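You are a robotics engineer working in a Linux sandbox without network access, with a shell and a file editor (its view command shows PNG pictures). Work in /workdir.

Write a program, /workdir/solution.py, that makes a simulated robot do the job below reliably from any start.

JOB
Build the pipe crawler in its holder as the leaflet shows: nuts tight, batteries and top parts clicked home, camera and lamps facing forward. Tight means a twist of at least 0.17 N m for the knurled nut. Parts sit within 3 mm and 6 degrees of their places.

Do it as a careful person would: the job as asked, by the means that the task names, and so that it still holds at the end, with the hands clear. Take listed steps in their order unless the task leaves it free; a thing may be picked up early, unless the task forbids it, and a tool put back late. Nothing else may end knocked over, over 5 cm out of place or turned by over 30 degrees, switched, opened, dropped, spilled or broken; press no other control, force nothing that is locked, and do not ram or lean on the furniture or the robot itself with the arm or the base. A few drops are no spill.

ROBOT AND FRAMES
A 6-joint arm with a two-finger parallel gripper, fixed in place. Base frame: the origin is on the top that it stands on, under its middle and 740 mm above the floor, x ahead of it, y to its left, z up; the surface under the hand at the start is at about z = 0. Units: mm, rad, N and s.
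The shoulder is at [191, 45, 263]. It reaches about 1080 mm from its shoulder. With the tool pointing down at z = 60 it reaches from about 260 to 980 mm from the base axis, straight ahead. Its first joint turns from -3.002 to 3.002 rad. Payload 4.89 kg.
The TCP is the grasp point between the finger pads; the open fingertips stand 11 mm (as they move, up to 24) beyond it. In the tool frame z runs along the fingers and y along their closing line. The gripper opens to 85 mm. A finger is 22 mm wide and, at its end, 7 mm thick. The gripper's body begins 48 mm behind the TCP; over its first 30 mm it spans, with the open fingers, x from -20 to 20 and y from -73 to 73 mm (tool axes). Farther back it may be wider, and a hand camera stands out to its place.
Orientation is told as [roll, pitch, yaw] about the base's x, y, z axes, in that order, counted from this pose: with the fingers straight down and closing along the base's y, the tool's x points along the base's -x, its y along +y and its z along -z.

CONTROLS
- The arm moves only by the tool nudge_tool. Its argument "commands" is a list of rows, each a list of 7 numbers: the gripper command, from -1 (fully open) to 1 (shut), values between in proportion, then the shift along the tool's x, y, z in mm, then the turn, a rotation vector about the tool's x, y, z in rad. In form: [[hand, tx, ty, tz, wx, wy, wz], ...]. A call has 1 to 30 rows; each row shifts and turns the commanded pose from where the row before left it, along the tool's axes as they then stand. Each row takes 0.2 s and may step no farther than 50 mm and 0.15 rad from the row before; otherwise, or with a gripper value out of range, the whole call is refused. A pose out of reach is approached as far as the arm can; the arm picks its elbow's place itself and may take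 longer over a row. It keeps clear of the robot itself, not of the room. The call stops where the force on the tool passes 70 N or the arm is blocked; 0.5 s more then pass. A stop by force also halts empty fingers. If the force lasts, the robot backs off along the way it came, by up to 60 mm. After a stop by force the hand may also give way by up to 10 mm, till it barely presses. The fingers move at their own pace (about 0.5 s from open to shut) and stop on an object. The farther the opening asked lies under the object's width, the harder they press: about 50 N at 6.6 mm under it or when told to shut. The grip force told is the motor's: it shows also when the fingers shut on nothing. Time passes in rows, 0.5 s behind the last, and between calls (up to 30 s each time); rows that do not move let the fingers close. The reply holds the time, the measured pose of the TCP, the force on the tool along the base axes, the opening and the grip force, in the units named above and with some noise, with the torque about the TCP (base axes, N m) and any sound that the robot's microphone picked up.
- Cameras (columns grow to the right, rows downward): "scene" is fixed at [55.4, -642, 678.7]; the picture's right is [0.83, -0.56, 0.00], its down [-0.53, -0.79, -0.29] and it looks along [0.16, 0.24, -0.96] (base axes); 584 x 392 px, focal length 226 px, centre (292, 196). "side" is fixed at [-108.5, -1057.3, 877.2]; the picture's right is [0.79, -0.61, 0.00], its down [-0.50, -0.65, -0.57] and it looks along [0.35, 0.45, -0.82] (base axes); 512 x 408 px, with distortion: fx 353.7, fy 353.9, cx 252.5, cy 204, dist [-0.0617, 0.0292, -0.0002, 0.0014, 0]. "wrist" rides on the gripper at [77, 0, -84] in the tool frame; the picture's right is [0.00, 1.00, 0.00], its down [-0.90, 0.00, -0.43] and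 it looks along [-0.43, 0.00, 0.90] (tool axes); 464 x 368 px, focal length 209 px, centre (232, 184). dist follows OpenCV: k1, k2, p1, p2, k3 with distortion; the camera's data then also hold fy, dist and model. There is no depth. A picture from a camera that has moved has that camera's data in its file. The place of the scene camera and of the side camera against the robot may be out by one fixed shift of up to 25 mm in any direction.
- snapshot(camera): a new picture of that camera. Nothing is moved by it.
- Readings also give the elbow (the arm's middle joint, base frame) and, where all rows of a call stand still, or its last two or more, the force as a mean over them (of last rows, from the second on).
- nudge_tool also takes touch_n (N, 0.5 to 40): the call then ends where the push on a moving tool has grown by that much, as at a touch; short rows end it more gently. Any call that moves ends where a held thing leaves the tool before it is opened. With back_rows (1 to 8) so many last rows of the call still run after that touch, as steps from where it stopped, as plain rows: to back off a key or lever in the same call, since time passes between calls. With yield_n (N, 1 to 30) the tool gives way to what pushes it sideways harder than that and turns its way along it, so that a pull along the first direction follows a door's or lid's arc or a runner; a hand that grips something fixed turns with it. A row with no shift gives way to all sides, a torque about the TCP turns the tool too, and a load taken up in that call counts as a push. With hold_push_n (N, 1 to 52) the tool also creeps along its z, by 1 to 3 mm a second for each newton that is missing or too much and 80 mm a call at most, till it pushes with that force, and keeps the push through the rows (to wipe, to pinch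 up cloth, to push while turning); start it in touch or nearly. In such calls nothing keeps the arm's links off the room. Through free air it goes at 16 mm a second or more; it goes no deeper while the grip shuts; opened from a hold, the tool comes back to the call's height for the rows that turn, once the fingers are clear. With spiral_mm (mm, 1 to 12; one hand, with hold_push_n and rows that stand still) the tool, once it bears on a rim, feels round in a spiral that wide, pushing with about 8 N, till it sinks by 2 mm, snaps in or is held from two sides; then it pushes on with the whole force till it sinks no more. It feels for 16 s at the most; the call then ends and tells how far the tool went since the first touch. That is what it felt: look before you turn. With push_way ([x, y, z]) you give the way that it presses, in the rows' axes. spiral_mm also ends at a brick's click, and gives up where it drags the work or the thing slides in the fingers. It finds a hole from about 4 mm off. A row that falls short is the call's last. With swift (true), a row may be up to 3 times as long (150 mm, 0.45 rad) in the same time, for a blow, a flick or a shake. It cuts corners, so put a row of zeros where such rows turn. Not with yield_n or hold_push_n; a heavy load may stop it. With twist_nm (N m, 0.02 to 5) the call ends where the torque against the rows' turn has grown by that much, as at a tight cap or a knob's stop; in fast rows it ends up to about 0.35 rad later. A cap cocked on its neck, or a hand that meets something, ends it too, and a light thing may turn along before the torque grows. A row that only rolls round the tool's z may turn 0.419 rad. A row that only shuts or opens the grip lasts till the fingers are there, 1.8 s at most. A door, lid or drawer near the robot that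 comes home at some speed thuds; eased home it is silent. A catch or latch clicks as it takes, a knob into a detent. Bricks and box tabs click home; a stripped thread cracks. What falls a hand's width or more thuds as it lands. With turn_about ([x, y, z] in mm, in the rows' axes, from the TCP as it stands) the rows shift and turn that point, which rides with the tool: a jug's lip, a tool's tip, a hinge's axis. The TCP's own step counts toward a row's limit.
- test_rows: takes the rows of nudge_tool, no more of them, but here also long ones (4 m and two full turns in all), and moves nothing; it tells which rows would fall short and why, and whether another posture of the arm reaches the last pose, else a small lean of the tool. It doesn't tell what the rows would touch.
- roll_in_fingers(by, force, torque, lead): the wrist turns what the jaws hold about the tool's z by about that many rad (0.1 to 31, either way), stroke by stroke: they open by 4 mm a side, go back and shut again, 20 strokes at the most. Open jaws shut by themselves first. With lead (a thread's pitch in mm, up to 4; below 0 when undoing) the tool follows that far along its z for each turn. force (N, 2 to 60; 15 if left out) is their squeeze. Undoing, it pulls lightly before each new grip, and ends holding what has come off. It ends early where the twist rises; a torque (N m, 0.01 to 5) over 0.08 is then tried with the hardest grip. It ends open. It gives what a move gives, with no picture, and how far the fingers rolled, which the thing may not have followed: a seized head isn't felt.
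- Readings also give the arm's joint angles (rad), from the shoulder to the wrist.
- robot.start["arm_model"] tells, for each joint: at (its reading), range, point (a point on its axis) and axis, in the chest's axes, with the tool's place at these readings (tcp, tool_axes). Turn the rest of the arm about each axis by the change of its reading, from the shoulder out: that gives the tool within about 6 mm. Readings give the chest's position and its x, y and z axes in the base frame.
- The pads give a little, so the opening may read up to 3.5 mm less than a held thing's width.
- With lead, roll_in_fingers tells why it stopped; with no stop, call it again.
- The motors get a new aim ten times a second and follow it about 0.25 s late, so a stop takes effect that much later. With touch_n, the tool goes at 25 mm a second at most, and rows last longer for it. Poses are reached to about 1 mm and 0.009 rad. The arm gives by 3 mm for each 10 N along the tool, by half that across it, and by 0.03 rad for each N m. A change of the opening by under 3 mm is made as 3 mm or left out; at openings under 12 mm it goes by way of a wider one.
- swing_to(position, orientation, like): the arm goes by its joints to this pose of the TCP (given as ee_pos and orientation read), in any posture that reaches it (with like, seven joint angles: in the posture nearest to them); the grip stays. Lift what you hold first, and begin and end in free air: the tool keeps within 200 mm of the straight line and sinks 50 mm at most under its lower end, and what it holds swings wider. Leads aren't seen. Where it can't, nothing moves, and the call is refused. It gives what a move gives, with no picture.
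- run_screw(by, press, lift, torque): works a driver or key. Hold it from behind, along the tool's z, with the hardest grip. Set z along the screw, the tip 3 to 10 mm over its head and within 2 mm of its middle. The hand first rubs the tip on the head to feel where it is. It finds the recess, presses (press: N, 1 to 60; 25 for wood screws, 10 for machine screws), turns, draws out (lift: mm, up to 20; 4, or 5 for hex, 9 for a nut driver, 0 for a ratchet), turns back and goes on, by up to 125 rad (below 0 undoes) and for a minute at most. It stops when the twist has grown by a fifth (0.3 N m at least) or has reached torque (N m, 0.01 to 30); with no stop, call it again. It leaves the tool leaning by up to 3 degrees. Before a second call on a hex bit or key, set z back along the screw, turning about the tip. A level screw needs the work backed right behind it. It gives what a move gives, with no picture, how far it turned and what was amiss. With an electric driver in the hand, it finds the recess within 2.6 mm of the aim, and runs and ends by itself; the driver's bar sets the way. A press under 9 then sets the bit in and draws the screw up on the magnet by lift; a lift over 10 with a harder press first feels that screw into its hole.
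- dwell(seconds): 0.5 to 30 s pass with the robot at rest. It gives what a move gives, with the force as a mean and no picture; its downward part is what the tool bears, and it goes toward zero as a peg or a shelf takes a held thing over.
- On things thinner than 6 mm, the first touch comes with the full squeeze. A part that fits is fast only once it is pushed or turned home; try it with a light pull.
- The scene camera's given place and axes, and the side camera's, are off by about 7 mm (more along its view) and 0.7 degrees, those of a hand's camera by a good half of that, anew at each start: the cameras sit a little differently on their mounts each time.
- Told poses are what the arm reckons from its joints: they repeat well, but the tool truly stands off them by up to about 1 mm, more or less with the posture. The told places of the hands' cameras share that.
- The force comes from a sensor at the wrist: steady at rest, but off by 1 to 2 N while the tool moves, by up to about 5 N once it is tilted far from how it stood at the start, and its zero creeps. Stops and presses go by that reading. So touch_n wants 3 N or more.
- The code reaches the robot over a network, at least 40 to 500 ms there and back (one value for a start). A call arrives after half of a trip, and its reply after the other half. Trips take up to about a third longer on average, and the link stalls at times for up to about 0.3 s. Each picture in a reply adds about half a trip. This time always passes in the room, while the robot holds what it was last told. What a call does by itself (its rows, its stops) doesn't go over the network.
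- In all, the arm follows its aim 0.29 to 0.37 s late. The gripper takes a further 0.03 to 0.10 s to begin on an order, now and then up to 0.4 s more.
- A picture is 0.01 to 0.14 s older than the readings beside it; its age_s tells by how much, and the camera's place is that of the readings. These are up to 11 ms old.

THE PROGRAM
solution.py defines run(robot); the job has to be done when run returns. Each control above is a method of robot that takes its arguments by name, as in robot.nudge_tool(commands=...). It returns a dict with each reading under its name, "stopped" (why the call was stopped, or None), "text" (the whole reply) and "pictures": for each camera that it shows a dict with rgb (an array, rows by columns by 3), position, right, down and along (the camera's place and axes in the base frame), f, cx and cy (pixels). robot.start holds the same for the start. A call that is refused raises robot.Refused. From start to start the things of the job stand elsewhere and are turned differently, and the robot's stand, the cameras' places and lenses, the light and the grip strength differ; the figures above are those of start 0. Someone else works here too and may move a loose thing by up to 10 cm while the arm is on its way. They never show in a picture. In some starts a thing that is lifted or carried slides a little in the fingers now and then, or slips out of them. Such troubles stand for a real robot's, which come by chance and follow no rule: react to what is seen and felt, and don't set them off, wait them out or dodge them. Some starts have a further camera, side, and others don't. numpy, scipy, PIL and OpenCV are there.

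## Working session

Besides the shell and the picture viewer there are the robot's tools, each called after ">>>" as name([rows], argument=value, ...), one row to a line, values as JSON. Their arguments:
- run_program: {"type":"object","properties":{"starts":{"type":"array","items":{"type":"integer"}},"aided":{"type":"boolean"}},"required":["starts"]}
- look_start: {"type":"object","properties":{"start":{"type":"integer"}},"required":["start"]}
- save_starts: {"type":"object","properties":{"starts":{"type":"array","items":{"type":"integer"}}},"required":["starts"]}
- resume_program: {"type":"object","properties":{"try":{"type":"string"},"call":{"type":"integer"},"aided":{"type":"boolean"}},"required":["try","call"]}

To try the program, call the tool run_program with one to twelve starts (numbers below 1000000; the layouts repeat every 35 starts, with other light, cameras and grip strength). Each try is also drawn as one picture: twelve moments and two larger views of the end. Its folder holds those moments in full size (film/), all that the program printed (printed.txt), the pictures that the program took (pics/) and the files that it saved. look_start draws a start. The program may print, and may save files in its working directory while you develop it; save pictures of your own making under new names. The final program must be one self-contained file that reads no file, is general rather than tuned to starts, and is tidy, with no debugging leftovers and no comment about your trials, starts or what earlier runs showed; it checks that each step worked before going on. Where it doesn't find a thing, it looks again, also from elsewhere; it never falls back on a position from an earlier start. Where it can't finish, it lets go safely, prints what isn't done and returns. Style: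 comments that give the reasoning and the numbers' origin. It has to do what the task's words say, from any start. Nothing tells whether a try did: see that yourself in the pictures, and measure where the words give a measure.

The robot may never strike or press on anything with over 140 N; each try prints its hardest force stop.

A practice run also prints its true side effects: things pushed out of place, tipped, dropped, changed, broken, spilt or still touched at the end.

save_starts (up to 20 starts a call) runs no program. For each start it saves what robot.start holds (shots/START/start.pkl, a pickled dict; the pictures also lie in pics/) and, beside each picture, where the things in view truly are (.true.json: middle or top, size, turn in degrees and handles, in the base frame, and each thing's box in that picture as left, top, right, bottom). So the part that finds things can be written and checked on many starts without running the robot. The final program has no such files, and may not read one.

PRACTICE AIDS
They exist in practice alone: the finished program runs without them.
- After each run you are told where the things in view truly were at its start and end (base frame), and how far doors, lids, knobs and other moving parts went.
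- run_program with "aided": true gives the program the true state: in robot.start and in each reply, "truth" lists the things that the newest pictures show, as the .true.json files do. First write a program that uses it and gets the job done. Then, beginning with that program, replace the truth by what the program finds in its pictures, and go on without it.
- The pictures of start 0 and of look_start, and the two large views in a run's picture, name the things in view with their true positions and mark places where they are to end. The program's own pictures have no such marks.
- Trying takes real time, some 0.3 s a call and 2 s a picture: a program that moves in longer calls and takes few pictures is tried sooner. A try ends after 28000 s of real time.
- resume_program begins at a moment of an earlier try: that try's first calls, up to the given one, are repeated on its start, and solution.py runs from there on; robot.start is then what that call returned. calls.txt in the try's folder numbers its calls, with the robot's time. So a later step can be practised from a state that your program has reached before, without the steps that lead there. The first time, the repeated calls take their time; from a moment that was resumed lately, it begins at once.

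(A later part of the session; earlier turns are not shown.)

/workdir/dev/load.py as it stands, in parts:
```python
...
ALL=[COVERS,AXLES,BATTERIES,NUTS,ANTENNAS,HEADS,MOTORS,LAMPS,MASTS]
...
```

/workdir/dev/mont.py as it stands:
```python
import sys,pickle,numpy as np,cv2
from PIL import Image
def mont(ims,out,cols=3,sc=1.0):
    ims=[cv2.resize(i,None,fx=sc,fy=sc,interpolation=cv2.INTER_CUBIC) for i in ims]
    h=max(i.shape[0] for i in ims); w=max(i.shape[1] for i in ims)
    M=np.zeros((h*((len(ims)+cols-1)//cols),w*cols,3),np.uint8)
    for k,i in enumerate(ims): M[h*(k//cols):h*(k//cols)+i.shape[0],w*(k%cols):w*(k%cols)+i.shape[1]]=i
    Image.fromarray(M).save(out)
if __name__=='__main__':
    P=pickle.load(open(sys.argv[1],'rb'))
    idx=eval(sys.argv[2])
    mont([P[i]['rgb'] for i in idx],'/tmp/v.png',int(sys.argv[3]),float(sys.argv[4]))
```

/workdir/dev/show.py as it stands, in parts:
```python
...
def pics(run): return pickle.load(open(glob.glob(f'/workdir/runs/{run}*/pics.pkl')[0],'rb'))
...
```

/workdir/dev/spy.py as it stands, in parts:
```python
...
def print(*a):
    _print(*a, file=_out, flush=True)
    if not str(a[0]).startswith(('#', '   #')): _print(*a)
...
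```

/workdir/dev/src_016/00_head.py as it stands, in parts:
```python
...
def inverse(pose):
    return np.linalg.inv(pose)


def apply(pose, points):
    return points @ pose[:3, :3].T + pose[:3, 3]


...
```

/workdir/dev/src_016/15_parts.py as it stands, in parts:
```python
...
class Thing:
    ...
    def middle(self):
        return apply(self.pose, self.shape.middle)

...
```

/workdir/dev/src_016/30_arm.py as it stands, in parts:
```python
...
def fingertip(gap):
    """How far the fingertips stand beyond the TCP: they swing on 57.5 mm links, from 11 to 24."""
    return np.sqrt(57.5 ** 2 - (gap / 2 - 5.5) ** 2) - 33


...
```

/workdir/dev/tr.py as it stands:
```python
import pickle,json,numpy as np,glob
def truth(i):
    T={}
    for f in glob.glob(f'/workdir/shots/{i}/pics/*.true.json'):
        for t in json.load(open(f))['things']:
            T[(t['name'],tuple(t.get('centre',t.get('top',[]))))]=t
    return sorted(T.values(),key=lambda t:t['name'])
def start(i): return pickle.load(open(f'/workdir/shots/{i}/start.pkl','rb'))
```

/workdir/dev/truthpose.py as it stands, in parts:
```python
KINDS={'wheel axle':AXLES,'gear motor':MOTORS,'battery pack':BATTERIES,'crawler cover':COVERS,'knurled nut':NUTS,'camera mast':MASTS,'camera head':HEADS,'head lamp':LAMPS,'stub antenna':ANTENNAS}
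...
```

```bash
cd /workdir/dev/src; cat 60_job*; cat ../spy.py ../truthpose.py
```

```text
# -------------------------------------------------------------------------------------- the job

NUT_TORQUE = 0.25       # N m: half as much again as the 0.17 asked for, against the sensor's error
NUT_LEAD = 1.0          # mm a turn, as on an M6 stud
CLICK_FORCE = 50        # the stiffest push fit takes 45 N
SLIDE = 5               # mm that a part may have slid down in the fingers
SPIRALS = (3, 6)        # mm: the first covers the errors of sight and arm, the second a shifted grip
IN_HOLDER = np.array([1, 1, 0.3, 0.002, 0.002, 0.01])       # the play of hull and cover
IN_SEAT = np.array([2, 2, 3, 0.05, 0.05, 0.1])


class Builder(Lookout):
    def __init__(self, robot):
        super().__init__(robot)
        self.fitted = []            # the steps that are done

    def pieces(self):
        return [Thing(kind.shape, self.crawler.pose @ seat) for kind, seat in self.fitted]

    # ---------------------------------------------------------------------- taking and leaving

    def approach(self, part, next_move):
        """Goes to the stand-off for the part's next move, till a look from there bears it out."""
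        least = LIKELY
        for _ in range(8):
            if part.pose is None:
                self.find(part)
                least = FAINT
            move = next_move()
            if move is None:
                return None
            start, goal = [pose @ move.grasp.tool for pose in (move.source, move.target)]
            try:
                self.plan.route(self.arm.solve(corridor(start)[0]), self.arm.solve(corridor(goal)[0]),
                                move.grasp.width, load_balls(part.shape, move.grasp), part)
                self.travel(corridor(start)[0])
            except Setback:
                self.plan.barred.append(start)
                continue
            planned = part.pose
            if move.lodged:
                return move
            if not self.locate(part, least):
                part.lose(part.middle)
                continue
            source = part.pose @ inverse(planned) @ move.source
            if (distance(source, move.source) < 15 and angle_between(source, move.source) < 0.3
                    and self.plan.passable(part, source, move.grasp, 1.5, -np.inf)):
                return move._replace(source=source)
        raise Setback("no look bears out where it is")

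    def take(self, move):
        hand, (top, low, end) = self.hand, corridor(move.source @ move.grasp.tool)
        hand.opening = move.grasp.opening
        blocked = hand.feel(top, low, end) and distance(hand.pose, end) > 3
        # The pads give by up to 3.5 mm; a wider gap means a corner or something else between them.
        if blocked or not hand.clasp() or not -5 < hand.gap - move.grasp.width < 4 + move.grasp.play:
            self.plan.barred.append(end)
            hand.grip(move.grasp.opening)
            raise Setback("something is in the way" if blocked else "the fingers missed it")
        if not move.lodged:
            hand.withdraw()

    def let_go(self, opening):
        self.hand.grip(opening)
        self.hand.withdraw()

    def set_down(self, part, move):
        hand, end = self.hand, move.target @ move.grasp.tool
        self.travel(corridor(end)[0], part, move.grasp)
        if hand.feel(corridor(end)[1], shift(z=SLIDE + 4) @ end):
            self.plan.barred.append(end)
            raise Setback("the spot is not free")
        hand.touch(shift(z=-SLIDE - 4) @ end)
        self.let_go(min(move.grasp.opening, hand.gap + 16))
        part.pose = move.target

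    def rake(self, part, move):
        hand, (top, low, start) = self.hand, corridor(move.source @ move.grasp.tool)
        hand.grip(move.grasp.opening)
        self.plan.barred.append(start)      # no second go, should the part be left behind
        if hand.feel(top, low, start) or hand.feel(move.target @ move.grasp.tool):
            raise Setback("something is in the way")
        hand.withdraw()
        part.lose(hand.pose[:3, 3])         # it may have turned, or slid off to one side

    def recover(self, part, move):
        """Ends with the hand empty and clear, and the part's pose in doubt."""
        hand = self.hand
        for _ in range(3):
            with contextlib.suppress(Setback):
                holding = hand.opening == 0 and hand.clasp()
                part.lose(hand.pose[:3, 3])
                hand.withdraw()
                if not holding:
                    return
                for landing in itertools.islice(self.plan.landings(part, move.source, move.grasp, move.target[2, :3]), 1):
                    self.set_down(part, landing)
                    part.lose(part.middle)
                    return
        self.put_away()

    def put_away(self):
        """Lowers whatever is in the fingers till it bears, lets go and draws back."""
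        hand = self.hand
        with contextlib.suppress(Setback):
            if hand.opening == 0 and hand.clasp():
                hand.feel(shift(z=-hand.pose[2, 3]) @ hand.pose)
        with contextlib.suppress(Setback):
            self.let_go(hand.gap + 12)

    # --------------------------------------------------------------------------------- fitting

    def measure_crawler(self, views, others=()):
        """Takes its pose from the cover once that is on, else from the hull: each has 1 mm of play."""
        pieces = self.pieces()
        base = next((piece for piece in pieces if piece.shape is COVER), Thing(HULL, self.crawler.pose))
        expected, others = base.pose, [*others, *[piece for piece in pieces if piece is not base]]
        if fit(base, views, IN_HOLDER, others, reaches=(3, 2, 1.5)) > 0.5 and distance(base.pose, expected) < 3:
            self.crawler.pose = base.pose @ inverse(expected) @ self.crawler.pose

    def lower_in(self, end):
        """Tells whether the hand got all the way down. A push gets past a chamfer, a spiral past a rim."""
        hand = self.hand
        if hand.above(end) > 1:
            hand.press(10, 1 + hand.above(end) / 16)        # it creeps at 16 mm a second
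        for spiral in SPIRALS:
            if hand.above(end) > SLIDE:
                hand.press(12, spiral_mm=spiral)
        if hand.above(end) > SLIDE:
            raise Setback("it does not go in")
        return hand.above(end) < 1.5

    def click_in(self, end, entry, snaps):
        """Tells whether the catch was heard. The part is not let go of before it is engaged."""
        hand = self.hand
        for spiral in SPIRALS:
            if hand.snaps == snaps:
                hand.press(CLICK_FORCE, spiral_mm=spiral)
        if hand.snaps == snaps:
            if hand.above(end) > entry - 2:
                raise Setback("it does not go in")
            hand.press(CLICK_FORCE + 2, 2)
        return hand.snaps > snaps

    def screw_on(self, end, entry, again):
        """Tells whether the nut came tight. One that has been tried before is first backed off."""
        hand = self.hand
        if again:
            hand.roll(by=-4 * np.pi, force=40, lead=-NUT_LEAD)
            hand.clasp()
        # A nut drops 5 mm over the stud before its thread takes; till then it would fall off.
        on_stud = max(entry, hand.above(end)) - 3
        for spiral in SPIRALS:
            hand.press(8, spiral_mm=spiral)
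            if hand.above(end) < on_stud:
                break
        else:
            raise Setback("it does not go on the stud")
        for _ in range(6):
            hand.roll(by=31, force=15, torque=NUT_TORQUE, lead=NUT_LEAD)
            if hand.stopped:
                break
        return "torque" in hand.stopped

    def in_seat(self, kind, pose, views, others):
        """Whether the views show the part within the job's 3 mm and 6 degrees, and 1 mm for the camera."""
        piece = Thing(kind.shape, pose)
        return (fit(piece, views, IN_SEAT, others) > 0.45
                and distance(piece.pose, pose) < 4 and kind.askew(piece.pose, pose) < 6 * DEG)

    def fit_in(self, part, move):
        hand, kind, target, snaps = self.hand, part.kind, move.target, self.hand.snaps
        if not move.lodged:
            in_crawler = inverse(self.crawler.pose) @ target
            self.travel(corridor(target @ move.grasp.tool)[0], part, move.grasp)
            self.measure_crawler([self.look()], [Thing(part.shape, hand.pose @ inverse(move.grasp.tool))])
            target = self.crawler.pose @ in_crawler
            if hand.feel(shift(z=kind.entry + SLIDE + 2) @ target @ move.grasp.tool):
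                raise Setback("something is in the way over its seat")
        end = target @ move.grasp.tool
        hand.touch(shift(z=-2) @ end)
        if kind.joint == "weight":
            home = self.lower_in(end)
        elif kind.joint == "click":
            # One that takes the full force in silence at the second go, too, was home already.
            home = self.click_in(end, kind.entry, snaps) or move.lodged
        else:
            home = self.screw_on(end, kind.entry, move.lodged)
        self.let_go(move.grasp.width + 8)
        part.pose = target
        # A catch proves the place; so does a second go, at which the part can't have slid in the grip.
        proven = home and (kind.joint == "click" or move.lodged)
        if not (proven or self.in_seat(kind, target, self.look_round(part.middle, 100, 2), self.plan.things(part))):
            raise Setback("it is not in its seat")
        if home or kind.joint == "weight":
            self.plan.loose.remove(part)
            self.fitted.append((kind, move.seat))
            self.crawler.shape = self.crawler.shape.joined(kind.shape, move.seat)

    # ------------------------------------------------------------------------------- the steps

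    def attempt(self, part, next_move):
        """Makes the part's next move, or recovers from trying to. Tells whether there was one."""
        move = None
        try:
            move = self.approach(part, next_move)
            if move is None:
                return False
            if move.raked:
                self.rake(part, move)
            else:
                self.take(move)
                (self.set_down if move.seat is None else self.fit_in)(part, move)
        except Setback as setback:
            print(f"{part.kind.name}: {setback}")
            if move is not None:
                self.recover(part, move)
        return True

    def move_aside(self, part):
        return self.attempt(part, lambda: self.plan.move_aside(part))

    def make_room(self, axle):
        """The wheels reach out past the hull, so what lies there has to go before an axle comes."""
        for part in self.plan.loose * 3:
            if part is not axle and part.pose is not None and self.plan.hemmed_in(part):
                self.move_aside(part)

    def install(self, kind, seat):
        def trouble(part):
            if part.pose is None:
                return 1e4
            return 1e3 * turns_needed(kind.settled(part.pose)) + distance(part.pose, self.crawler.pose @ seat)

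        parts = collections.deque(sorted((part for part in self.plan.loose if part.kind is kind), key=trouble))
        for _ in range(14):
            part = parts[0]
            if kind is AXLES:
                self.make_room(part)
            if not self.attempt(part, lambda: self.plan.next_move(part, seat)):
                # No way to take it: a neighbour goes, else it is looked at anew; and what failed
                # before gets another chance.
                if not any(self.move_aside(other) for other in self.plan.neighbours(part)):
                    part.lose(part.middle)
                self.plan.barred.clear()
                parts.rotate()
            if part not in self.plan.loose:
                return
        raise Impasse(f"giving up on the {kind.name}")

    def inspect(self):
        """A last look at all that shows of the finished crawler."""
        views = self.look_round(self.work + COVER_TOP * Z, 150, 3)
        self.measure_crawler(views)
        hull, pieces = Thing(HULL_IN_HOLDER, self.crawler.pose), self.pieces()
        for (kind, _), piece in zip(self.fitted, pieces):
            others = [hull, *[other for other in pieces if other is not piece]]
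            if kind not in (MOTORS, BATTERIES) and not self.in_seat(kind, piece.pose, views, others):
                print(f"the {kind.name} may have shifted in its seat")

    def build(self):
        self.survey()
        while len(self.fitted) < len(STEPS):
            self.install(*STEPS[len(self.fitted)])
        self.inspect()


def run(robot):
    builder = Builder(robot)
    try:
        builder.build()
        print("the crawler is built")
    except Exception as reason:     # whatever ends the job, the hand has to let go safely
        builder.put_away()
        print(f"{reason}; not fitted:", ", ".join(kind.name for kind, _ in STEPS[len(builder.fitted):]))


# ======================= dev only
import pickle, time, traceback
np.set_printoptions(suppress=True, precision=2, linewidth=200)
_out = open('log.txt', 'w'); _print = print
def print(*a):
    _print(*a, file=_out, flush=True)
    if not str(a[0]).startswith(('#', '   #')): _print(*a)
LOG = []; CTX = {'b': None, 'tag': [], 'last': None, 'seen': []}
TXT = 300
def terr(kind, pose, T=None):
    T = T or CTX['last']
    if pose is None: return 'None'
    m = apply(pose, kind.shape.middle)
    ts = [t for t in T or [] if KINDS.get(t['name']) is kind]
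    if not ts: return f'at {m.round()} up {pose[2, :3].round(2)}'
    t = min(ts, key=lambda t: np.linalg.norm(t['centre'] - m)); d = m - t['centre']; tilt = np.arccos(pose[2, 2].clip(-1, 1)) / DEG
    a = kind.askew(pose, truth_pose(t)) / DEG if kind is not NUTS else tilt - t['tilt']
    return f"err {d.round(1)} {a:.0f}deg tilt {tilt:.0f}/{t['tilt']} z {t['centre'][2]:.0f}" + ' !!' * bool(np.linalg.norm(d) > 3.5)
class Spy:
    def __init__(s, r): s.r = r; s.start = r.start; s.Refused = r.Refused; s.n = 0
    def __getattr__(s, name):
        def call(**k):
            o = getattr(s.r, name)(**k); s.n += 1; b = CTX['b']; tag = '/'.join(CTX['tag'])
            if name == 'snapshot':
                CTX['last'] = o.get('truth'); CTX['seen'] += o.get('truth') or []
                p = dict(o['pictures'][k['camera']]); p.update(name=tag, n=s.n, gap=b.hand.gap, ee=b.hand.pose, truth=o.get('truth'), err=b.camera_error, crawler=b.crawler.pose,
                    seated=len(b.fitted), loose=[(x.kind.name, x.pose) for x in b.plan.loose], fixed=[x.pose for x in b.plan.fixed], cam=k['camera']); LOG.append(p)
            elif name != 'test_rows':
                opts = {a[:6]: v for a, v in k.items() if a != 'commands'}
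                lines = [l for l in o['text'].split('\n') if not l.startswith('joints allow') and l.split(':')[0] not in ('t', 'ee_pos', 'orientation', 'contact_force', 'moment', 'finger_gap', 'finger_force', 'joint angles', 'elbow', 'chest position', 'chest axes', 'mean force', 'truth')]
                txt = ' | '.join(lines).replace('the force on the tool changed by as much as was asked', 'TOUCH').replace("; the commanded pose now lies on the row's line, as far along as the tool got", '').replace('; the commanded pose is now the measured one', '').replace('it sank and bears again, or is held from two sides', 'SANK').replace('the tool went since the first touch', 'went')
                quiet = 'set_down' in tag and 'TOUCH' in txt and k.get('touch_n') == 4 and 'heard' not in txt
                if not quiet and ((opts and 'touch_n' not in k) or o['stopped'] or 'heard' in txt):
                    e = CTX.get('end'); d = (np.array(o['ee_pos']) - e[:3, 3]) if e is not None else np.full(3, 99)
                    print(f"   #{s.n} {name[:4]} {opts} d={(d if abs(d).max() < 60 else np.array(o['ee_pos'])).round(1)} F={o['contact_force']} gap={o['finger_gap']} {txt[:TXT]}".replace("'", ''))
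            return o
        return call
def say(*a): b = CTX['b']; print(f"#{b.robot.n} t={b.hand.reply['t']:.0f}", *a)
def traced(name, show=None, cls=None):
    cls = cls or Builder; old = getattr(cls, name)
    def new(self, *a, **k):
        CTX['tag'].append(name + ''.join(' ' + x.kind.name for x in a if isinstance(x, Part))); before = CTX['b'].crawler.pose; t0 = time.process_time()
        try: out = old(self, *a, **k)
        finally: CTX['tag'].pop()
        if show: say(name, *show(self, out, before, *a), f'cpu {time.process_time() - t0:.0f}' * (time.process_time() - t0 > 3))
        return out
    setattr(cls, name, new)
def dpose(a, b):
    E = inverse(a) @ b; return f"{E[:3, 3].round(1)} {(turn_vector(E) / DEG).round(1)}"
def run(robot, inner=run):
    t0 = time.process_time(); init = Builder.__init__
    def hooked(self, r): CTX['b'] = self; init(self, r)
    Builder.__init__ = hooked
    try: inner(Spy(robot))
    except Exception: print(traceback.format_exc()[-1500:])
    verdict()
    print('cpu', round(time.process_time() - t0), 'pics', len(LOG))
    pickle.dump(dict(start=robot.start, pics=LOG), open('pics.pkl', 'wb'))
_best = Search.best
def _logged(self, shape, *a, **k):
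    m = _best(self, shape, *a, **k); CTX.setdefault('scores', []).append(m); return m
Search.best = _logged
def verdict():
    T = {}
    for t in CTX['seen'][-400:]:
        T[t.get('id') or (t['name'], tuple(np.round(np.array(t['centre']) / 20)))] = t
    ts = [t for p in LOG[-3:] for t in p['truth'] or []]
    hull = [t for t in CTX['seen'] if t['name'] == 'crawler hull']
    if not hull: return
    H, out = truth_pose(hull[-1]), []
    for kind, seat in STEPS:
        c = [t for t in ts if KINDS.get(t['name']) is kind]
        if not c: continue
        m = apply(H @ seat, kind.shape.middle); t = min(c, key=lambda t: np.linalg.norm(t['centre'] - m)); d = (t['centre'] - m) @ H[:3, :3]
        yaw = min(abs(wrap((t['yaw'] - hull[-1]['yaw']) * DEG + 2 * np.pi * k / len(kind.twins))) for k in range(len(kind.twins))) / DEG
        out.append(f"{kind.name.split()[-1]} {np.hypot(*d[:2]):.1f}/{d[2]:.1f}/{t.get('tilt', 0) * (kind is not AXLES)}/{yaw * (kind is not NUTS):.0f}")
    _print('verdict xy/z/tilt/yaw', 'hull z', hull[-1]['centre'][2], *out, file=_out, flush=True)
def scores(n): out = [round(float(m.score), 2) for m in CTX.get('scores', [])[-n:]]; CTX['scores'] = []; return out
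def hull_err(s):
    t = [t for t in CTX['seen'] if t['name'] == 'crawler hull']
    return dpose(truth_pose(t[-1]), s.crawler.pose) if t else s.crawler.pose[:3, 3]
traced('find_hull', lambda s, o, c: (scores(9), hull_err(s)))
traced('find_surroundings', lambda s, o, c: (scores(9), [apply(inverse(s.crawler.pose), t.pose[:3, 3])[:2].round() for t in s.plan.fixed[1:]]))
traced('calibrate', lambda s, o, c, *a: (dpose(np.eye(4), s.camera_error), 'hull', hull_err(s)))
def _named(s, o, c, v):
    sc = {m.pose.tobytes(): m.score for m in CTX['scores'] if m.pose is not None}; CTX['scores'] = []
    errs = [(p, terr(p.kind, p.pose, CTX['seen'])) for p in s.plan.loose]
    return len(v), *[f"{p.kind.name.split()[-1]} {sc.get(p.pose.tobytes(), 0) if p.pose is not None else 0:.2f}" + f' ({e})' * ('!!' in e or e == 'None') for p, e in errs]
traced('name_parts', _named)
traced('locate', lambda s, o, c, p, l: (p.kind.name, scores(2), o, terr(p.kind, p.pose)))
traced('study', lambda s, o, c, p, place, r: (p.kind.name, place.round(), scores(5), terr(p.kind, o.pose)))
traced('find', lambda s, o, c, p: (p.kind.name, terr(p.kind, p.pose), p.middle.round()))
traced('take', lambda s, o, c, m: ('move' if m.seat is None else 'seat', 'LODGED' * m.lodged, 'gap', s.hand.gap, 'of', m.grasp.width, 'play %.0f' % m.grasp.play * bool(m.grasp.play > 0), 'r %.0f' % s.arm.polar(m.source[:3, 3])[0], 'DARING' * s.plan.daring))
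traced('set_down'); traced('fit_in'); traced('inspect'); traced('recover', lambda *a: ())
traced('measure_crawler', lambda s, o, c, *a: (dpose(c, s.crawler.pose),)); traced('rake', lambda *a: ())
def _seat(s, o, c, k, pose, views, others):
    t = Thing(k.shape, pose); q = fit(t, views, IN_SEAT, others); return k.name, len(views), f'{q:.2f}', o, dpose(pose, t.pose), terr(k, pose)
traced('in_seat', _seat)
_clasp = Hand.clasp
def _clasp2(self):
    out = _clasp(self); print(f'   #{self.robot.n} clasp gap {self.gap} lean {np.arccos(-self.pose[2, 2].clip(-1, 1)) / DEG:.0f} force {self.reply["finger_force"]}'); return out
Hand.clasp = _clasp2
_touch = Hand.touch
def _touch2(self, pose):
    CTX['end'] = shift(z=2 if any('fit_in' in t for t in CTX['tag']) else SLIDE + 4) @ pose; return _touch(self, pose)
Hand.touch = _touch2
KINDS={'wheel axle':AXLES,'gear motor':MOTORS,'battery pack':BATTERIES,'crawler cover':COVERS,'knurled nut':NUTS,'camera mast':MASTS,'camera head':HEADS,'head lamp':LAMPS,'stub antenna':ANTENNAS}
def truth_pose(t):
    R=turn(t['yaw']*DEG*Z); c=np.array(t['centre'],float)
    if t['name']=='crawler hull': return shift(c[0],c[1])@R
    if t['name']=='crawler leaflet': return shift(c[0],c[1])@R@shift(0,-96.5)
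    k=KINDS[t['name']]; a=t.get('tilt',0)*DEG
    R=R@turn({BATTERIES:-Y,LAMPS:X,HEADS:X}.get(k,Y)*a)
    return shift(*(c-apply(R,k.shape.middle)))@R
def on_table(shape,P): return shift(z=-apply(P,shape.points)[:,2].min())@P
def fuse(shape,other,seat):
    return Shape(shape.solids+[(c,apply(seat,p)) for c,p in other.solids])
```

```bash
cd /workdir; grep -n "cover" runs/016_start186/log.txt | head -40; awk '/locate cover/{f=1} f{print; n++} n>60{exit}' runs/016_start186/log.txt | cut -c1-260; cat dev/show.py
```

```text
4:#35 t=78 name_parts 7 axle 0.67 axle 0.63 motor 0.70 pack 0.74 pack 0.72 cover 0.79 nut 0.68 nut 0.67 mast 0.00 (None) head 0.73 antenna 0.68 lamp 0.68 lamp 0.60 cpu 28
5:#51 t=147 name_parts 7 axle 0.00 axle 0.00 motor 0.00 pack 0.00 pack 0.00 cover 0.00 nut 0.00 nut 0.00 mast 0.59 head 0.00 antenna 0.00 lamp 0.00 lamp 0.00 
12:#59 t=169 recover 
55:#173 t=469 locate cover [0.81, 0.81] True err [ 0.7  1.3 -0.5] 1deg tilt 0/0 z 18 
63:cover: it does not go in
72:#202 t=572 recover 
73:#213 t=598 study cover [ 778. -261.   57.] [0.78, 0.8] err [-0.1  0.6 -0.6] 0deg tilt 0/0 z 18 cpu 4
74:#213 t=598 find cover err [-0.1  0.6 -0.6] 0deg tilt 0/0 z 18 [ 780. -288.   17.] cpu 6
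75:#215 t=605 locate cover [0.79, 0.78] True err [ 0.3  0.8 -0.6] 0deg tilt 0/0 z 18 
78:#225 t=630 locate cover [0.78, 0.78] True err [ 0.7  1.3 -0.5] 0deg tilt 0/0 z 18 
86:#242 t=684 in_seat cover 2 0.70 True [-0.4 -0.3  0.9] [ 0.1 -0.   0.1] err [ 0.8  0.2 -0.3] 0deg tilt 0/0 z 62 
161:#416 t=1499 in_seat cover 3 0.71 True [ 0.1 -0.4 -0.4] [-1.1 -0.1 -0. ] err [0.1 0.7 0.8] 1deg tilt 0/0 z 61 
171:verdict xy/z/tilt/yaw hull z 52.0 axle 0.9/0.0/0/0 axle 1.1/0.0/0/0 motor 0.0/0.5/0/0 pack 0.2/0.4/0/0 pack 0.9/0.4/0/0 cover 0.0/-0.4/0/0 nut 0.6/-1.6/0/0 nut 0.7/-1.6/0/0 mast 0.0/-0.7/0/0 head 0.8/-1.0/0/0 antenna 1.3/-0.8/0/1 lamp 0.6/-0.8/0/0 lamp 0.5/-0.8/0/0
#173 t=469 locate cover [0.81, 0.81] True err [ 0.7  1.3 -0.5] 1deg tilt 0/0 z 18 
   #175 clasp gap 58.1 lean 1 force 42.5
#176 t=480 take seat  gap 58.1 of 58  r 902  
#178 t=483 measure_crawler [ 0.  0. -0.] [ 0. -0. -0.] 
   #180 nudg {touch_: 4} d=[ 0.9 -0.7 12.4] F=[1.4, -0.5, -0.5] gap=58.1 stopped in row 25: TOUCH
   #181 nudg {hold_p: 10} d=[ 0.9 -0.8 12.3] F=[-0.1, -0.4, 8.1] gap=58.1 
   #183 nudg {hold_p: 12, spiral: 3} d=[ 1.2 -2.4 12.8] F=[1.3, -0.1, 6.4] gap=58.1 went: [0.2, -1.8, 0.3]
   #185 nudg {hold_p: 12, spiral: 6} d=[ 0.3 -1.4 12.9] F=[-0.7, -1.1, 6.7] gap=58.1 went: [-0.1, 0.3, 0.1]
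cover: it does not go in
   #187 clasp gap 58.1 lean 2 force 42.1
   #190 nudg {touch_: 8} d=[ 780.7 -287.9   40.7] F=[0.9, 0.3, 0.3] gap=58.1 stopped in row 17: TOUCH
   #191 clasp gap 58.1 lean 0 force 42.1
   #194 nudg {touch_: 8} d=[ 779.3 -287.8   40.8] F=[0.5, 0.0, -0.4] gap=58.1 stopped in row 17: TOUCH
   #195 clasp gap 58.1 lean 0 force 41.9
   #198 nudg {touch_: 8} d=[ 779.3 -287.9   40.5] F=[0.7, 0.0, 0.3] gap=58.1 stopped in row 17: TOUCH
   #199 clasp gap 58.1 lean 0 force 42.4
   #200 nudg {touch_: 8} d=[ 780.5 -288.2   40.7] F=[-0.4, 0.3, 0.5] gap=58.1 stopped in row 4: TOUCH
#202 t=572 recover 
#213 t=598 study cover [ 778. -261.   57.] [0.78, 0.8] err [-0.1  0.6 -0.6] 0deg tilt 0/0 z 18 cpu 4
#213 t=598 find cover err [-0.1  0.6 -0.6] 0deg tilt 0/0 z 18 [ 780. -288.   17.] cpu 6
#215 t=605 locate cover [0.79, 0.78] True err [ 0.3  0.8 -0.6] 0deg tilt 0/0 z 18 
   #217 clasp gap 58.1 lean 14 force 42.7
#218 t=615 take move  gap 58.1 of 58  r 776  
#225 t=630 locate cover [0.78, 0.78] True err [ 0.7  1.3 -0.5] 0deg tilt 0/0 z 18 
   #227 clasp gap 58.1 lean 0 force 42.3
#228 t=641 take seat  gap 58.1 of 58  r 775  
#230 t=644 measure_crawler [ 0.  0. -0.] [ 0. -0. -0.] 
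   #232 nudg {touch_: 4} d=[ 0.2 -0.1 26.3] F=[-0.1, 0.1, -0.4] gap=58.1 stopped in row 16: TOUCH
   #233 nudg {hold_p: 10} d=[ 0.4 -0.6 19.3] F=[-1.3, 1.7, 6.6] gap=58.1 
   #235 nudg {hold_p: 12, spiral: 3} d=[-1.5 -2.3 10.6] F=[0.0, 0.0, -0.4] gap=58.1 went: [-2.2, -2.2, -9.4] | stopped in row 5: SANK
   #236 nudg {hold_p: 12, spiral: 6} d=[-0.3 -0.7 -0.1] F=[0.1, 0.6, -0.7] gap=58.1 went: [0.9, 1.6, -10.7] | stopped in row 5: SANK
#242 t=684 in_seat cover 2 0.70 True [-0.4 -0.3  0.9] [ 0.1 -0.   0.1] err [ 0.8  0.2 -0.3] 0deg tilt 0/0 z 62 
#244 t=688 locate knurled nut [0.76, 0.76] True err [ 0.3  0.5 -0.4] 0deg tilt 0/0 z 8 
   #246 clasp gap 25.0 lean 0 force 42.7
#247 t=697 take seat  gap 25.0 of 25.4  r 723  
#249 t=700 measure_crawler [-0.2 -0.1  0. ] [-0.  0.  0.] 
   #251 nudg {touch_: 4} d=[ 0.4 -0.2  5.6] F=[1.9, 0.7, -1.3] gap=25.0 stopped in row 10: TOUCH
   #252 nudg {hold_p: 8, spiral: 3} d=[1.4 0.9 5. ] F=[1.5, -0.4, -0.3] gap=24.6 went: [1.2, 1.2, -0.8] | stopped in row 5: SANK
   #253 roll {by: 31, force: 15, torque: 0.25, lead: 1.0} d=[-0.2 -1.4  2.1] F=[0.6, 0.6, -0.1] gap=35.9 fingers rolled: 17.279 | strokes: 7
   #254 roll {by: 31, force: 15, torque: 0.25, lead: 1.0} d=[ 0.4 -1.7 -1.5] F=[1.0, 0.1, -0.1] gap=35.1 fingers rolled: 18.85 | strokes: 7
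   #255 roll {by: 31, force: 15, torque: 0.25, lead: 1.0} d=[-0.  -2.4 -1.4] F=[0.6, 0.4, -0.8] gap=35.1 fingers rolled: 2.077 | strokes: 3 | stopped: the twist at the wrist rose to the torque asked for
#261 t=886 in_seat knurled nut 2 0.80 True [-0.9 -0.1 -1.7] [-0.2 -0.6 -0.4] err [1.1 1.6 1.9] 0deg tilt 0/0 z 78 
#263 t=893 locate knurled nut [0.77, 0.76] True err [ 0.9  0.8 -0.5] 0deg tilt 0/0 z 8 
   #265 clasp gap 25.0 lean 0 force 42.4
#266 t=902 take seat  gap 25.0 of 25.4  r 842  
#268 t=904 measure_crawler [ 0.3  0.4 -0.1] [-0.   0.   0.3] 
   #270 nudg {touch_: 4} d=[0.5 0.1 5.1] F=[3.9, -2.3, -5.3] gap=25.0 stopped in row 11: TOUCH
   #271 nudg {hold_p: 8, spiral: 3} d=[1.7 0.8 4.8] F=[-0.2, -0.8, 0.2] gap=25.0 went: [1.6, -0.1, 0.1] | stopped in row 5: SANK
   #272 roll {by: 31, force: 15, torque: 0.25, lead: 1.0} d=[ 0.3 -1.5  0.9] F=[0.5, 1.4, -0.5] gap=37.1 fingers rolled: 17.279 | strokes: 7
   #273 roll {by: 31, force: 15, torque: 0.25, lead: 1.0} d=[-0.  -1.1 -2.5] F=[-0.1, 0.7, -1.0] gap=36.7 fingers rolled: 15.708 | strokes: 6
   #274 roll {by: 31, force: 15, torque: 0.25, lead: 1.0} d=[-0.3 -1.  -3.6] F=[0.6, 0.8, -0.4] gap=34.7 fingers rolled: 5.585 | strokes: 4 | stopped: the twist at the wrist rose to the torque asked for
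#280 t=1086 in_seat knurled nut 2 0.81 True [ 0.3  0.  -1.6] [ 0.1 -0.6 -0.7] err [0.6 1.1 1.8] 0deg tilt 0/0 z 78 
#282 t=1090 locate camera mast [0.64, 0.64] True err [-0.5  1.5 -0.3] 0deg tilt 101/101 z 12 
   #284 clasp gap 28.1 lean 35 force 42.7
#285 t=1100 take move  gap 28.1 of 27.6  r 588  
#292 t=1120 locate camera mast [0.55, 0.58] True err [ 2.5 -0.9 -0.4] 2deg tilt 0/0 z 24 
   #294 clasp gap 17.9 lean 1 force 42.7
#295 t=1130 take seat  gap 17.9 of 17.2  r 579  
#297 t=1132 measure_crawler [-0.6 -0.1  0.2] [ 0.   0.  -0.4] 
   #299 nudg {touch_: 4} d=[-0.1  1.3  9.6] F=[0.6, 1.1, -0.5] gap=17.9 stopped in row 7: TOUCH
   #300 nudg {hold_p: 50, spiral: 3} d=[ 1.5 -2.2 -1.8] F=[1.0, 1.3, 0.8] gap=17.9 went: [1.5, -3.4, -11.3] | heard: snap | stopped in row 5: SANK
# show.py RUN n1,n2,... cols scale [crop x0,y0,x1,y1]
import sys,pickle,glob,numpy as np,cv2,os
sys.path.insert(0,'/workdir/dev')
from mont import mont
def pics(run): return pickle.load(open(glob.glob(f'/workdir/runs/{run}*/pics.pkl')[0],'rb'))
if __name__=='__main__':
    P=pics(sys.argv[1])['pics']
    if len(sys.argv)==2:
        print(' '.join(f"{p['n']}:{p['name'].replace(' ','_')[:16]}" for p in P)); sys.exit()
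    ims=[]
    for n in eval(sys.argv[2]+','):
        p=min(P,key=lambda p:abs(p['n']-n)); im=p['rgb'].copy()
        if len(sys.argv)>5: x0,y0,x1,y1=eval(sys.argv[5]); im=im[y0:y1,x0:x1].copy()
        im=cv2.resize(im,None,fx=float(sys.argv[4]),fy=float(sys.argv[4]),interpolation=cv2.INTER_CUBIC)
        cv2.putText(im,f"{p['n']} {p['name'][:22]}",(2,12),0,0.4,(255,0,255),1); ims.append(im)
    if os.path.exists('/tmp/v.png'): os.remove('/tmp/v.png')
    mont(ims,'/tmp/v.png',int(sys.argv[3]),1)
```

```bash
cd /workdir/dev; python3 show.py 016_start186 173,178,225,230 2 1.5
```

```text
(no output)
```

View /tmp/v.png

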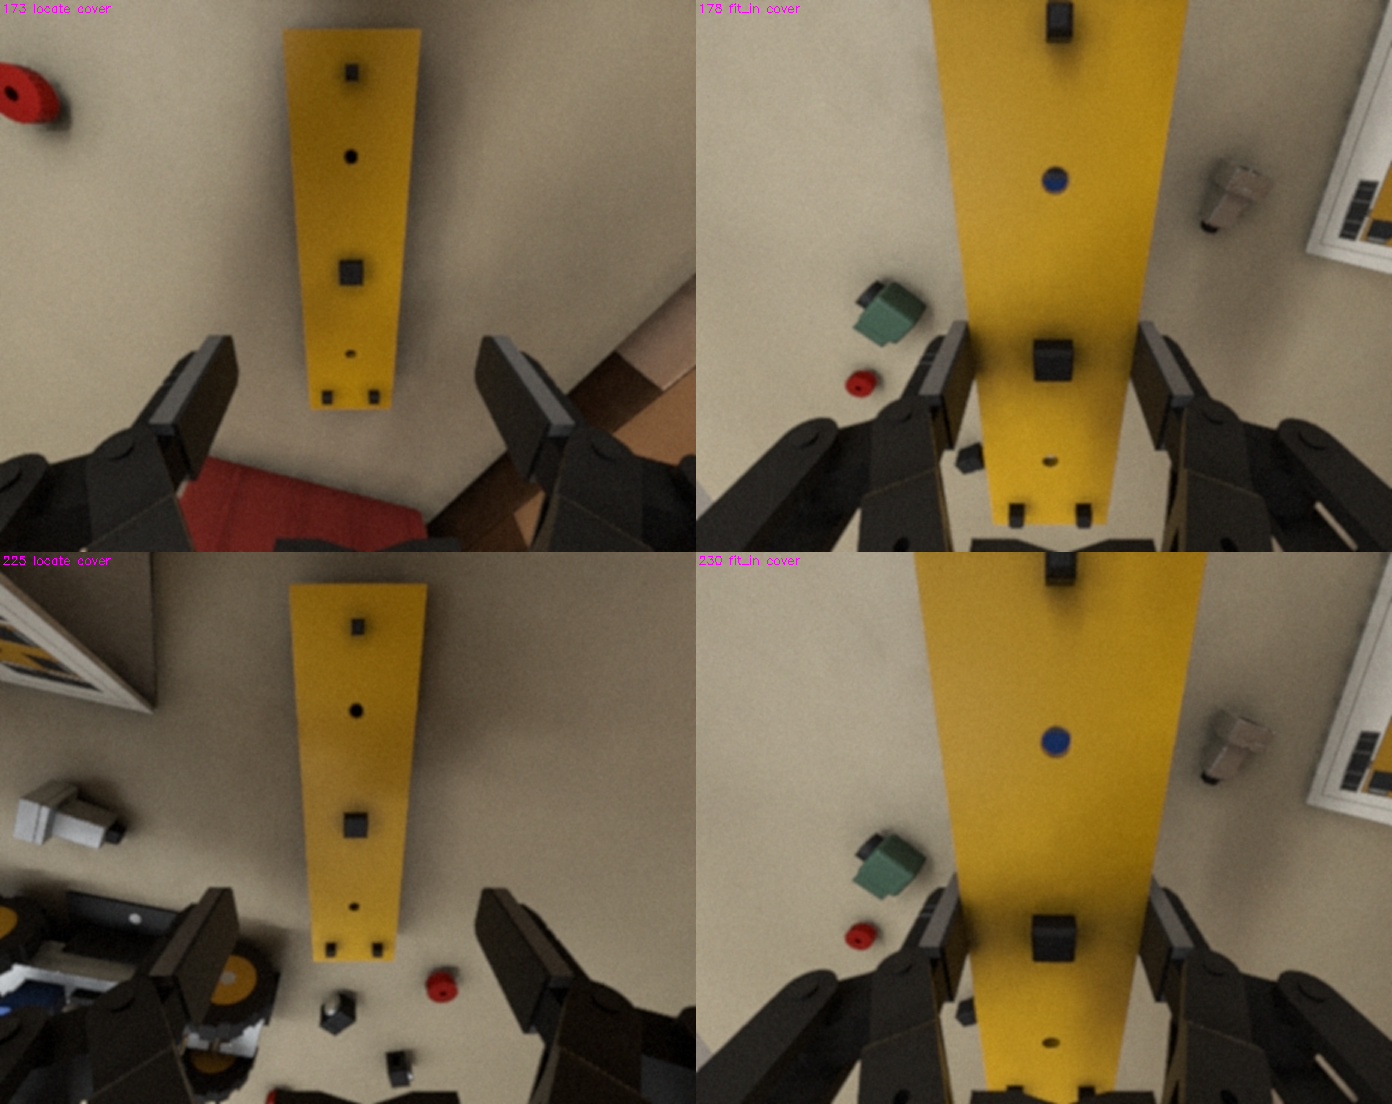

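```bash
cd /workdir/dev; cat tslide.py; cat load.py; ls ../runs
```

```text
from load import *
from show import pics
for run in sys.argv[1:]:
  for p in pics(run)['pics']:
    if p['name'].split(' ')[0] in ('take','fit_in','set_down') and p['gap']<80:
        kind=p['name'].split(' ',1)[1]
        ts=[t for t in p['truth'] if t['name'] in KINDS and KINDS[t['name']].name==kind]
        if not ts: continue
        t=min(ts,key=lambda t:np.linalg.norm(t['centre']-p['ee'][:3,3]))
        yaw=np.arctan2(p['ee'][1,1],p['ee'][0,1])/DEG
        print(run,p['n'],p['name'][:22].ljust(22),apply(inverse(p['ee']),np.array(t['centre'])).round(1),'yaw-rel',round((t['yaw']-yaw)%90),'tilt',t['tilt'],'lean',round(np.arccos(-p['ee'][2,2])/DEG))
import glob,sys,time,pickle
for f in sorted(glob.glob('/workdir/dev/src/*.py')): exec(compile(open(f).read(),f,'exec'))
exec(open('/workdir/dev/truthpose.py').read())
from tr import *
np.set_printoptions(suppress=True,precision=2,linewidth=170)
from show import pics
from mont import mont
import os
def view_of(p,start):
    cit=inverse(Hand(type('R',(),{'start':start})).pose)@camera_pose(start['pictures']['wrist'])
    tool=camera_pose(p)@inverse(cit)
    v=View(p,p['err'],[Thing(gripper_shape(round(p['gap'])),tool),Thing(STAND,np.eye(4))]); v.tool=tool; v.p=p
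    return v
def overlay(v,things,sc=3,crop=None,others=()):
    im=cv2.resize(v.rgb.astype(np.uint8),None,fx=sc,fy=sc,interpolation=cv2.INTER_CUBIC); allp=[]
    for k,t in enumerate(things):
        pts,_=t.shape.outline(apply(inverse(t.pose),v.eye),np.linalg.norm(t.middle-v.eye)/v.focal*1.5); pts=apply(t.pose,pts); pts=pts[v.sees(pts,others)]
        px=(v.project(pts)+.5)*sc-.5; allp.append(px)
        for x,y in px: im[min(int(round(y)),len(im)-1),int(round(x))]=[(255,0,255),(0,255,255),(0,255,0)][k%3]
    if crop:
        c=((v.project(things[0].middle)+.5)*sc).astype(int); w,h=crop; x0=int(np.clip(c[0]-w//2,0,im.shape[1]-w)); y0=int(np.clip(c[1]-h//2,0,im.shape[0]-h)); im=im[y0:y0+h,x0:x0+w]
    return im
def save(ims,cols,sc=1):
    if os.path.exists('/tmp/v.png'): os.remove('/tmp/v.png')
    mont(ims,'/tmp/v.png',cols,sc)
def cview_of(p,start):
    v0=view_of(p,start); H=p['crawler']
    v=ColourView(p,H[:3,3] if H is not None else v0.tool[:3,3]*(1,1,0),p['err'],v0.robot); v.tool=v0.tool; v.p=p; return v
CC=np.array([(0,0,0),(150,150,255),(255,255,0),(255,140,0),(255,0,0),(0,200,0),(0,0,255),(0,255,255),(255,255,255),(150,130,90)],float)
def paint(v):
    c=v.colours.copy(); c[PAPER]*=1.01; k=c.argmax(0); m=c.max(0)[...,None].clip(0,1); return (CC[k]*m+(1-m)*np.array([255,0,255])*.6).astype(np.uint8)
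def perr(kind,pose,T):
    """error to nearest truth of this kind: mm, degrees (modulo twins)"""
    ts=[t for t in T if KINDS.get(t['name']) is kind]; m=apply(pose,kind.shape.middle)
    if not ts: return 999,999,None
    t=min(ts,key=lambda t:np.linalg.norm(t['centre']-m)); P=truth_pose(t)
    a=min(angle_between(pose@w,P) for w in kind.twins)/DEG
    if kind is AXLES: a=np.arccos(abs(pose[:3,1]@P[:3,1]).clip(0,1))/DEG
    if kind is NUTS: a=np.arccos((pose[:3,2]@P[:3,2]).clip(-1,1))/DEG
    return np.linalg.norm(t['centre']-m),a,t
ALL=[COVERS,AXLES,BATTERIES,NUTS,ANTENNAS,HEADS,MOTORS,LAMPS,MASTS]
def planner_at(D,n):
    p=min(D['pics'],key=lambda p:abs(p['n']-n)); s=D['start']; P=Planner(Arm(s),shift(*s['ee_pos'])); H=P.crawler.pose=p['crawler']; P.clutter=55
    P.fixed+=[Thing(sh,q) for sh,q in zip((LEAFLET,WALL,BIN),p['fixed'][1:])]
    K={k.name:k for k in ALL}; P.loose=[Part(K[a],b) for a,b in p['loose']]
    first=next(q for q in D['pics'] if q['loose'] and all(b is not None for a,b in q['loose']))
    P.on_table=list(apply(H,np.vstack([np.zeros(3),box(250,230,0)])))+[apply(b,K[a].shape.middle) for a,b in first['loose']]
    P.visited+=[apply(H,np.array([x,y,0])) for x,y in RING]
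    for k,seat in STEPS[:p['seated']]: P.crawler.shape=P.crawler.shape.joined(k.shape,seat)
    return P,p
003_start0
004_start0
005_start0
006_start0
007_start0
008_start11
009_start11
010_start0
011_start0
011_start4
013_start101
013_start102
013_start103
013_start104
013_start105
013_start106
014_start107
014_start108
014_start109
014_start110
014_start111
014_start112
014_start113
014_start114
015_start141
015_start145
015_start147
015_start149
015_start150
015_start152
015_start162
015_start164
015_start172
015_start173
015_start174
016_start185
016_start186
016_start187
016_start188
016_start189
016_start190
016_start191
016_start192
016_start193
016_start194
016_start195
016_start196
```

```bash
cd /workdir/dev; cat > theld.py <<'EOF'
from load import *
K={k.name:k for k in ALL}
out=[]
for run in sorted(glob.glob('/workdir/runs/01[346]*')):
    run=os.path.basename(run)
    try: D=pics(run)
    except Exception: continue
    for p in D['pics']:
        if p['name'].startswith('fit_in') and p['gap']<70 and '/' not in p['name']:
            kind=K[p['name'].split(' ',1)[1]]
            ts=[t for t in p['truth'] or [] if KINDS.get(t['name']) is kind]
            if not ts: out.append((run,p['n'],kind.name,None)); continue
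            t=min(ts,key=lambda t:np.linalg.norm(t['centre']-p['ee'][:3,3]))
            c=apply(inverse(p['ee']),np.array(t['centre']))
            closing,tips,width=kind.hold
            z=tips[2]+fingertip(width)-kind.shape.middle[2]
            out.append((run,p['n'],kind.name,c,c[2]-z,t.get('tilt',0)))
import collections
by=collections.defaultdict(list)
for o in out:
    if o[3] is None: by[o[2]].append(np.nan); continue
    by[o[2]].append(o[4])
for k,v in by.items():
    v=np.array(v); print(k,len(v),'nan',np.isnan(v).sum(),'median',np.nanmedian(v).round(1))
for o in out:
    if o[3] is not None and abs(o[4]-np.nanmedian(by[o[2]]))>2 : print(o[0],o[1],o[2],o[3].round(1),round(o[4]-np.nanmedian(by[o[2]]),1),o[5])
EOF
python3 theld.py
```

```text
wheel axle 24 nan 0 median 0.3
gear motor 12 nan 0 median 0.5
battery pack 24 nan 0 median 0.1
cover 13 nan 0 median 0.2
knurled nut 24 nan 0 median 0.0
camera mast 12 nan 0 median -0.6
camera head 12 nan 0 median 0.2
antenna 12 nan 0 median -0.3
head lamp 24 nan 0 median -0.0
016_start186 178 cover [-0.7 -0.1 22.4] 12.1 1
016_start186 297 camera mast [ 2.6  0.6 18.7] 3.5 1
016_start193 189 gear motor [ 0.1  0.1 27.1] 2.8 1
016_start195 348 head lamp [ 0.3  0.1 25.9] 2.6 0
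016_start196 283 camera head [-2.  -0.1 20.3] 3.6 0
```

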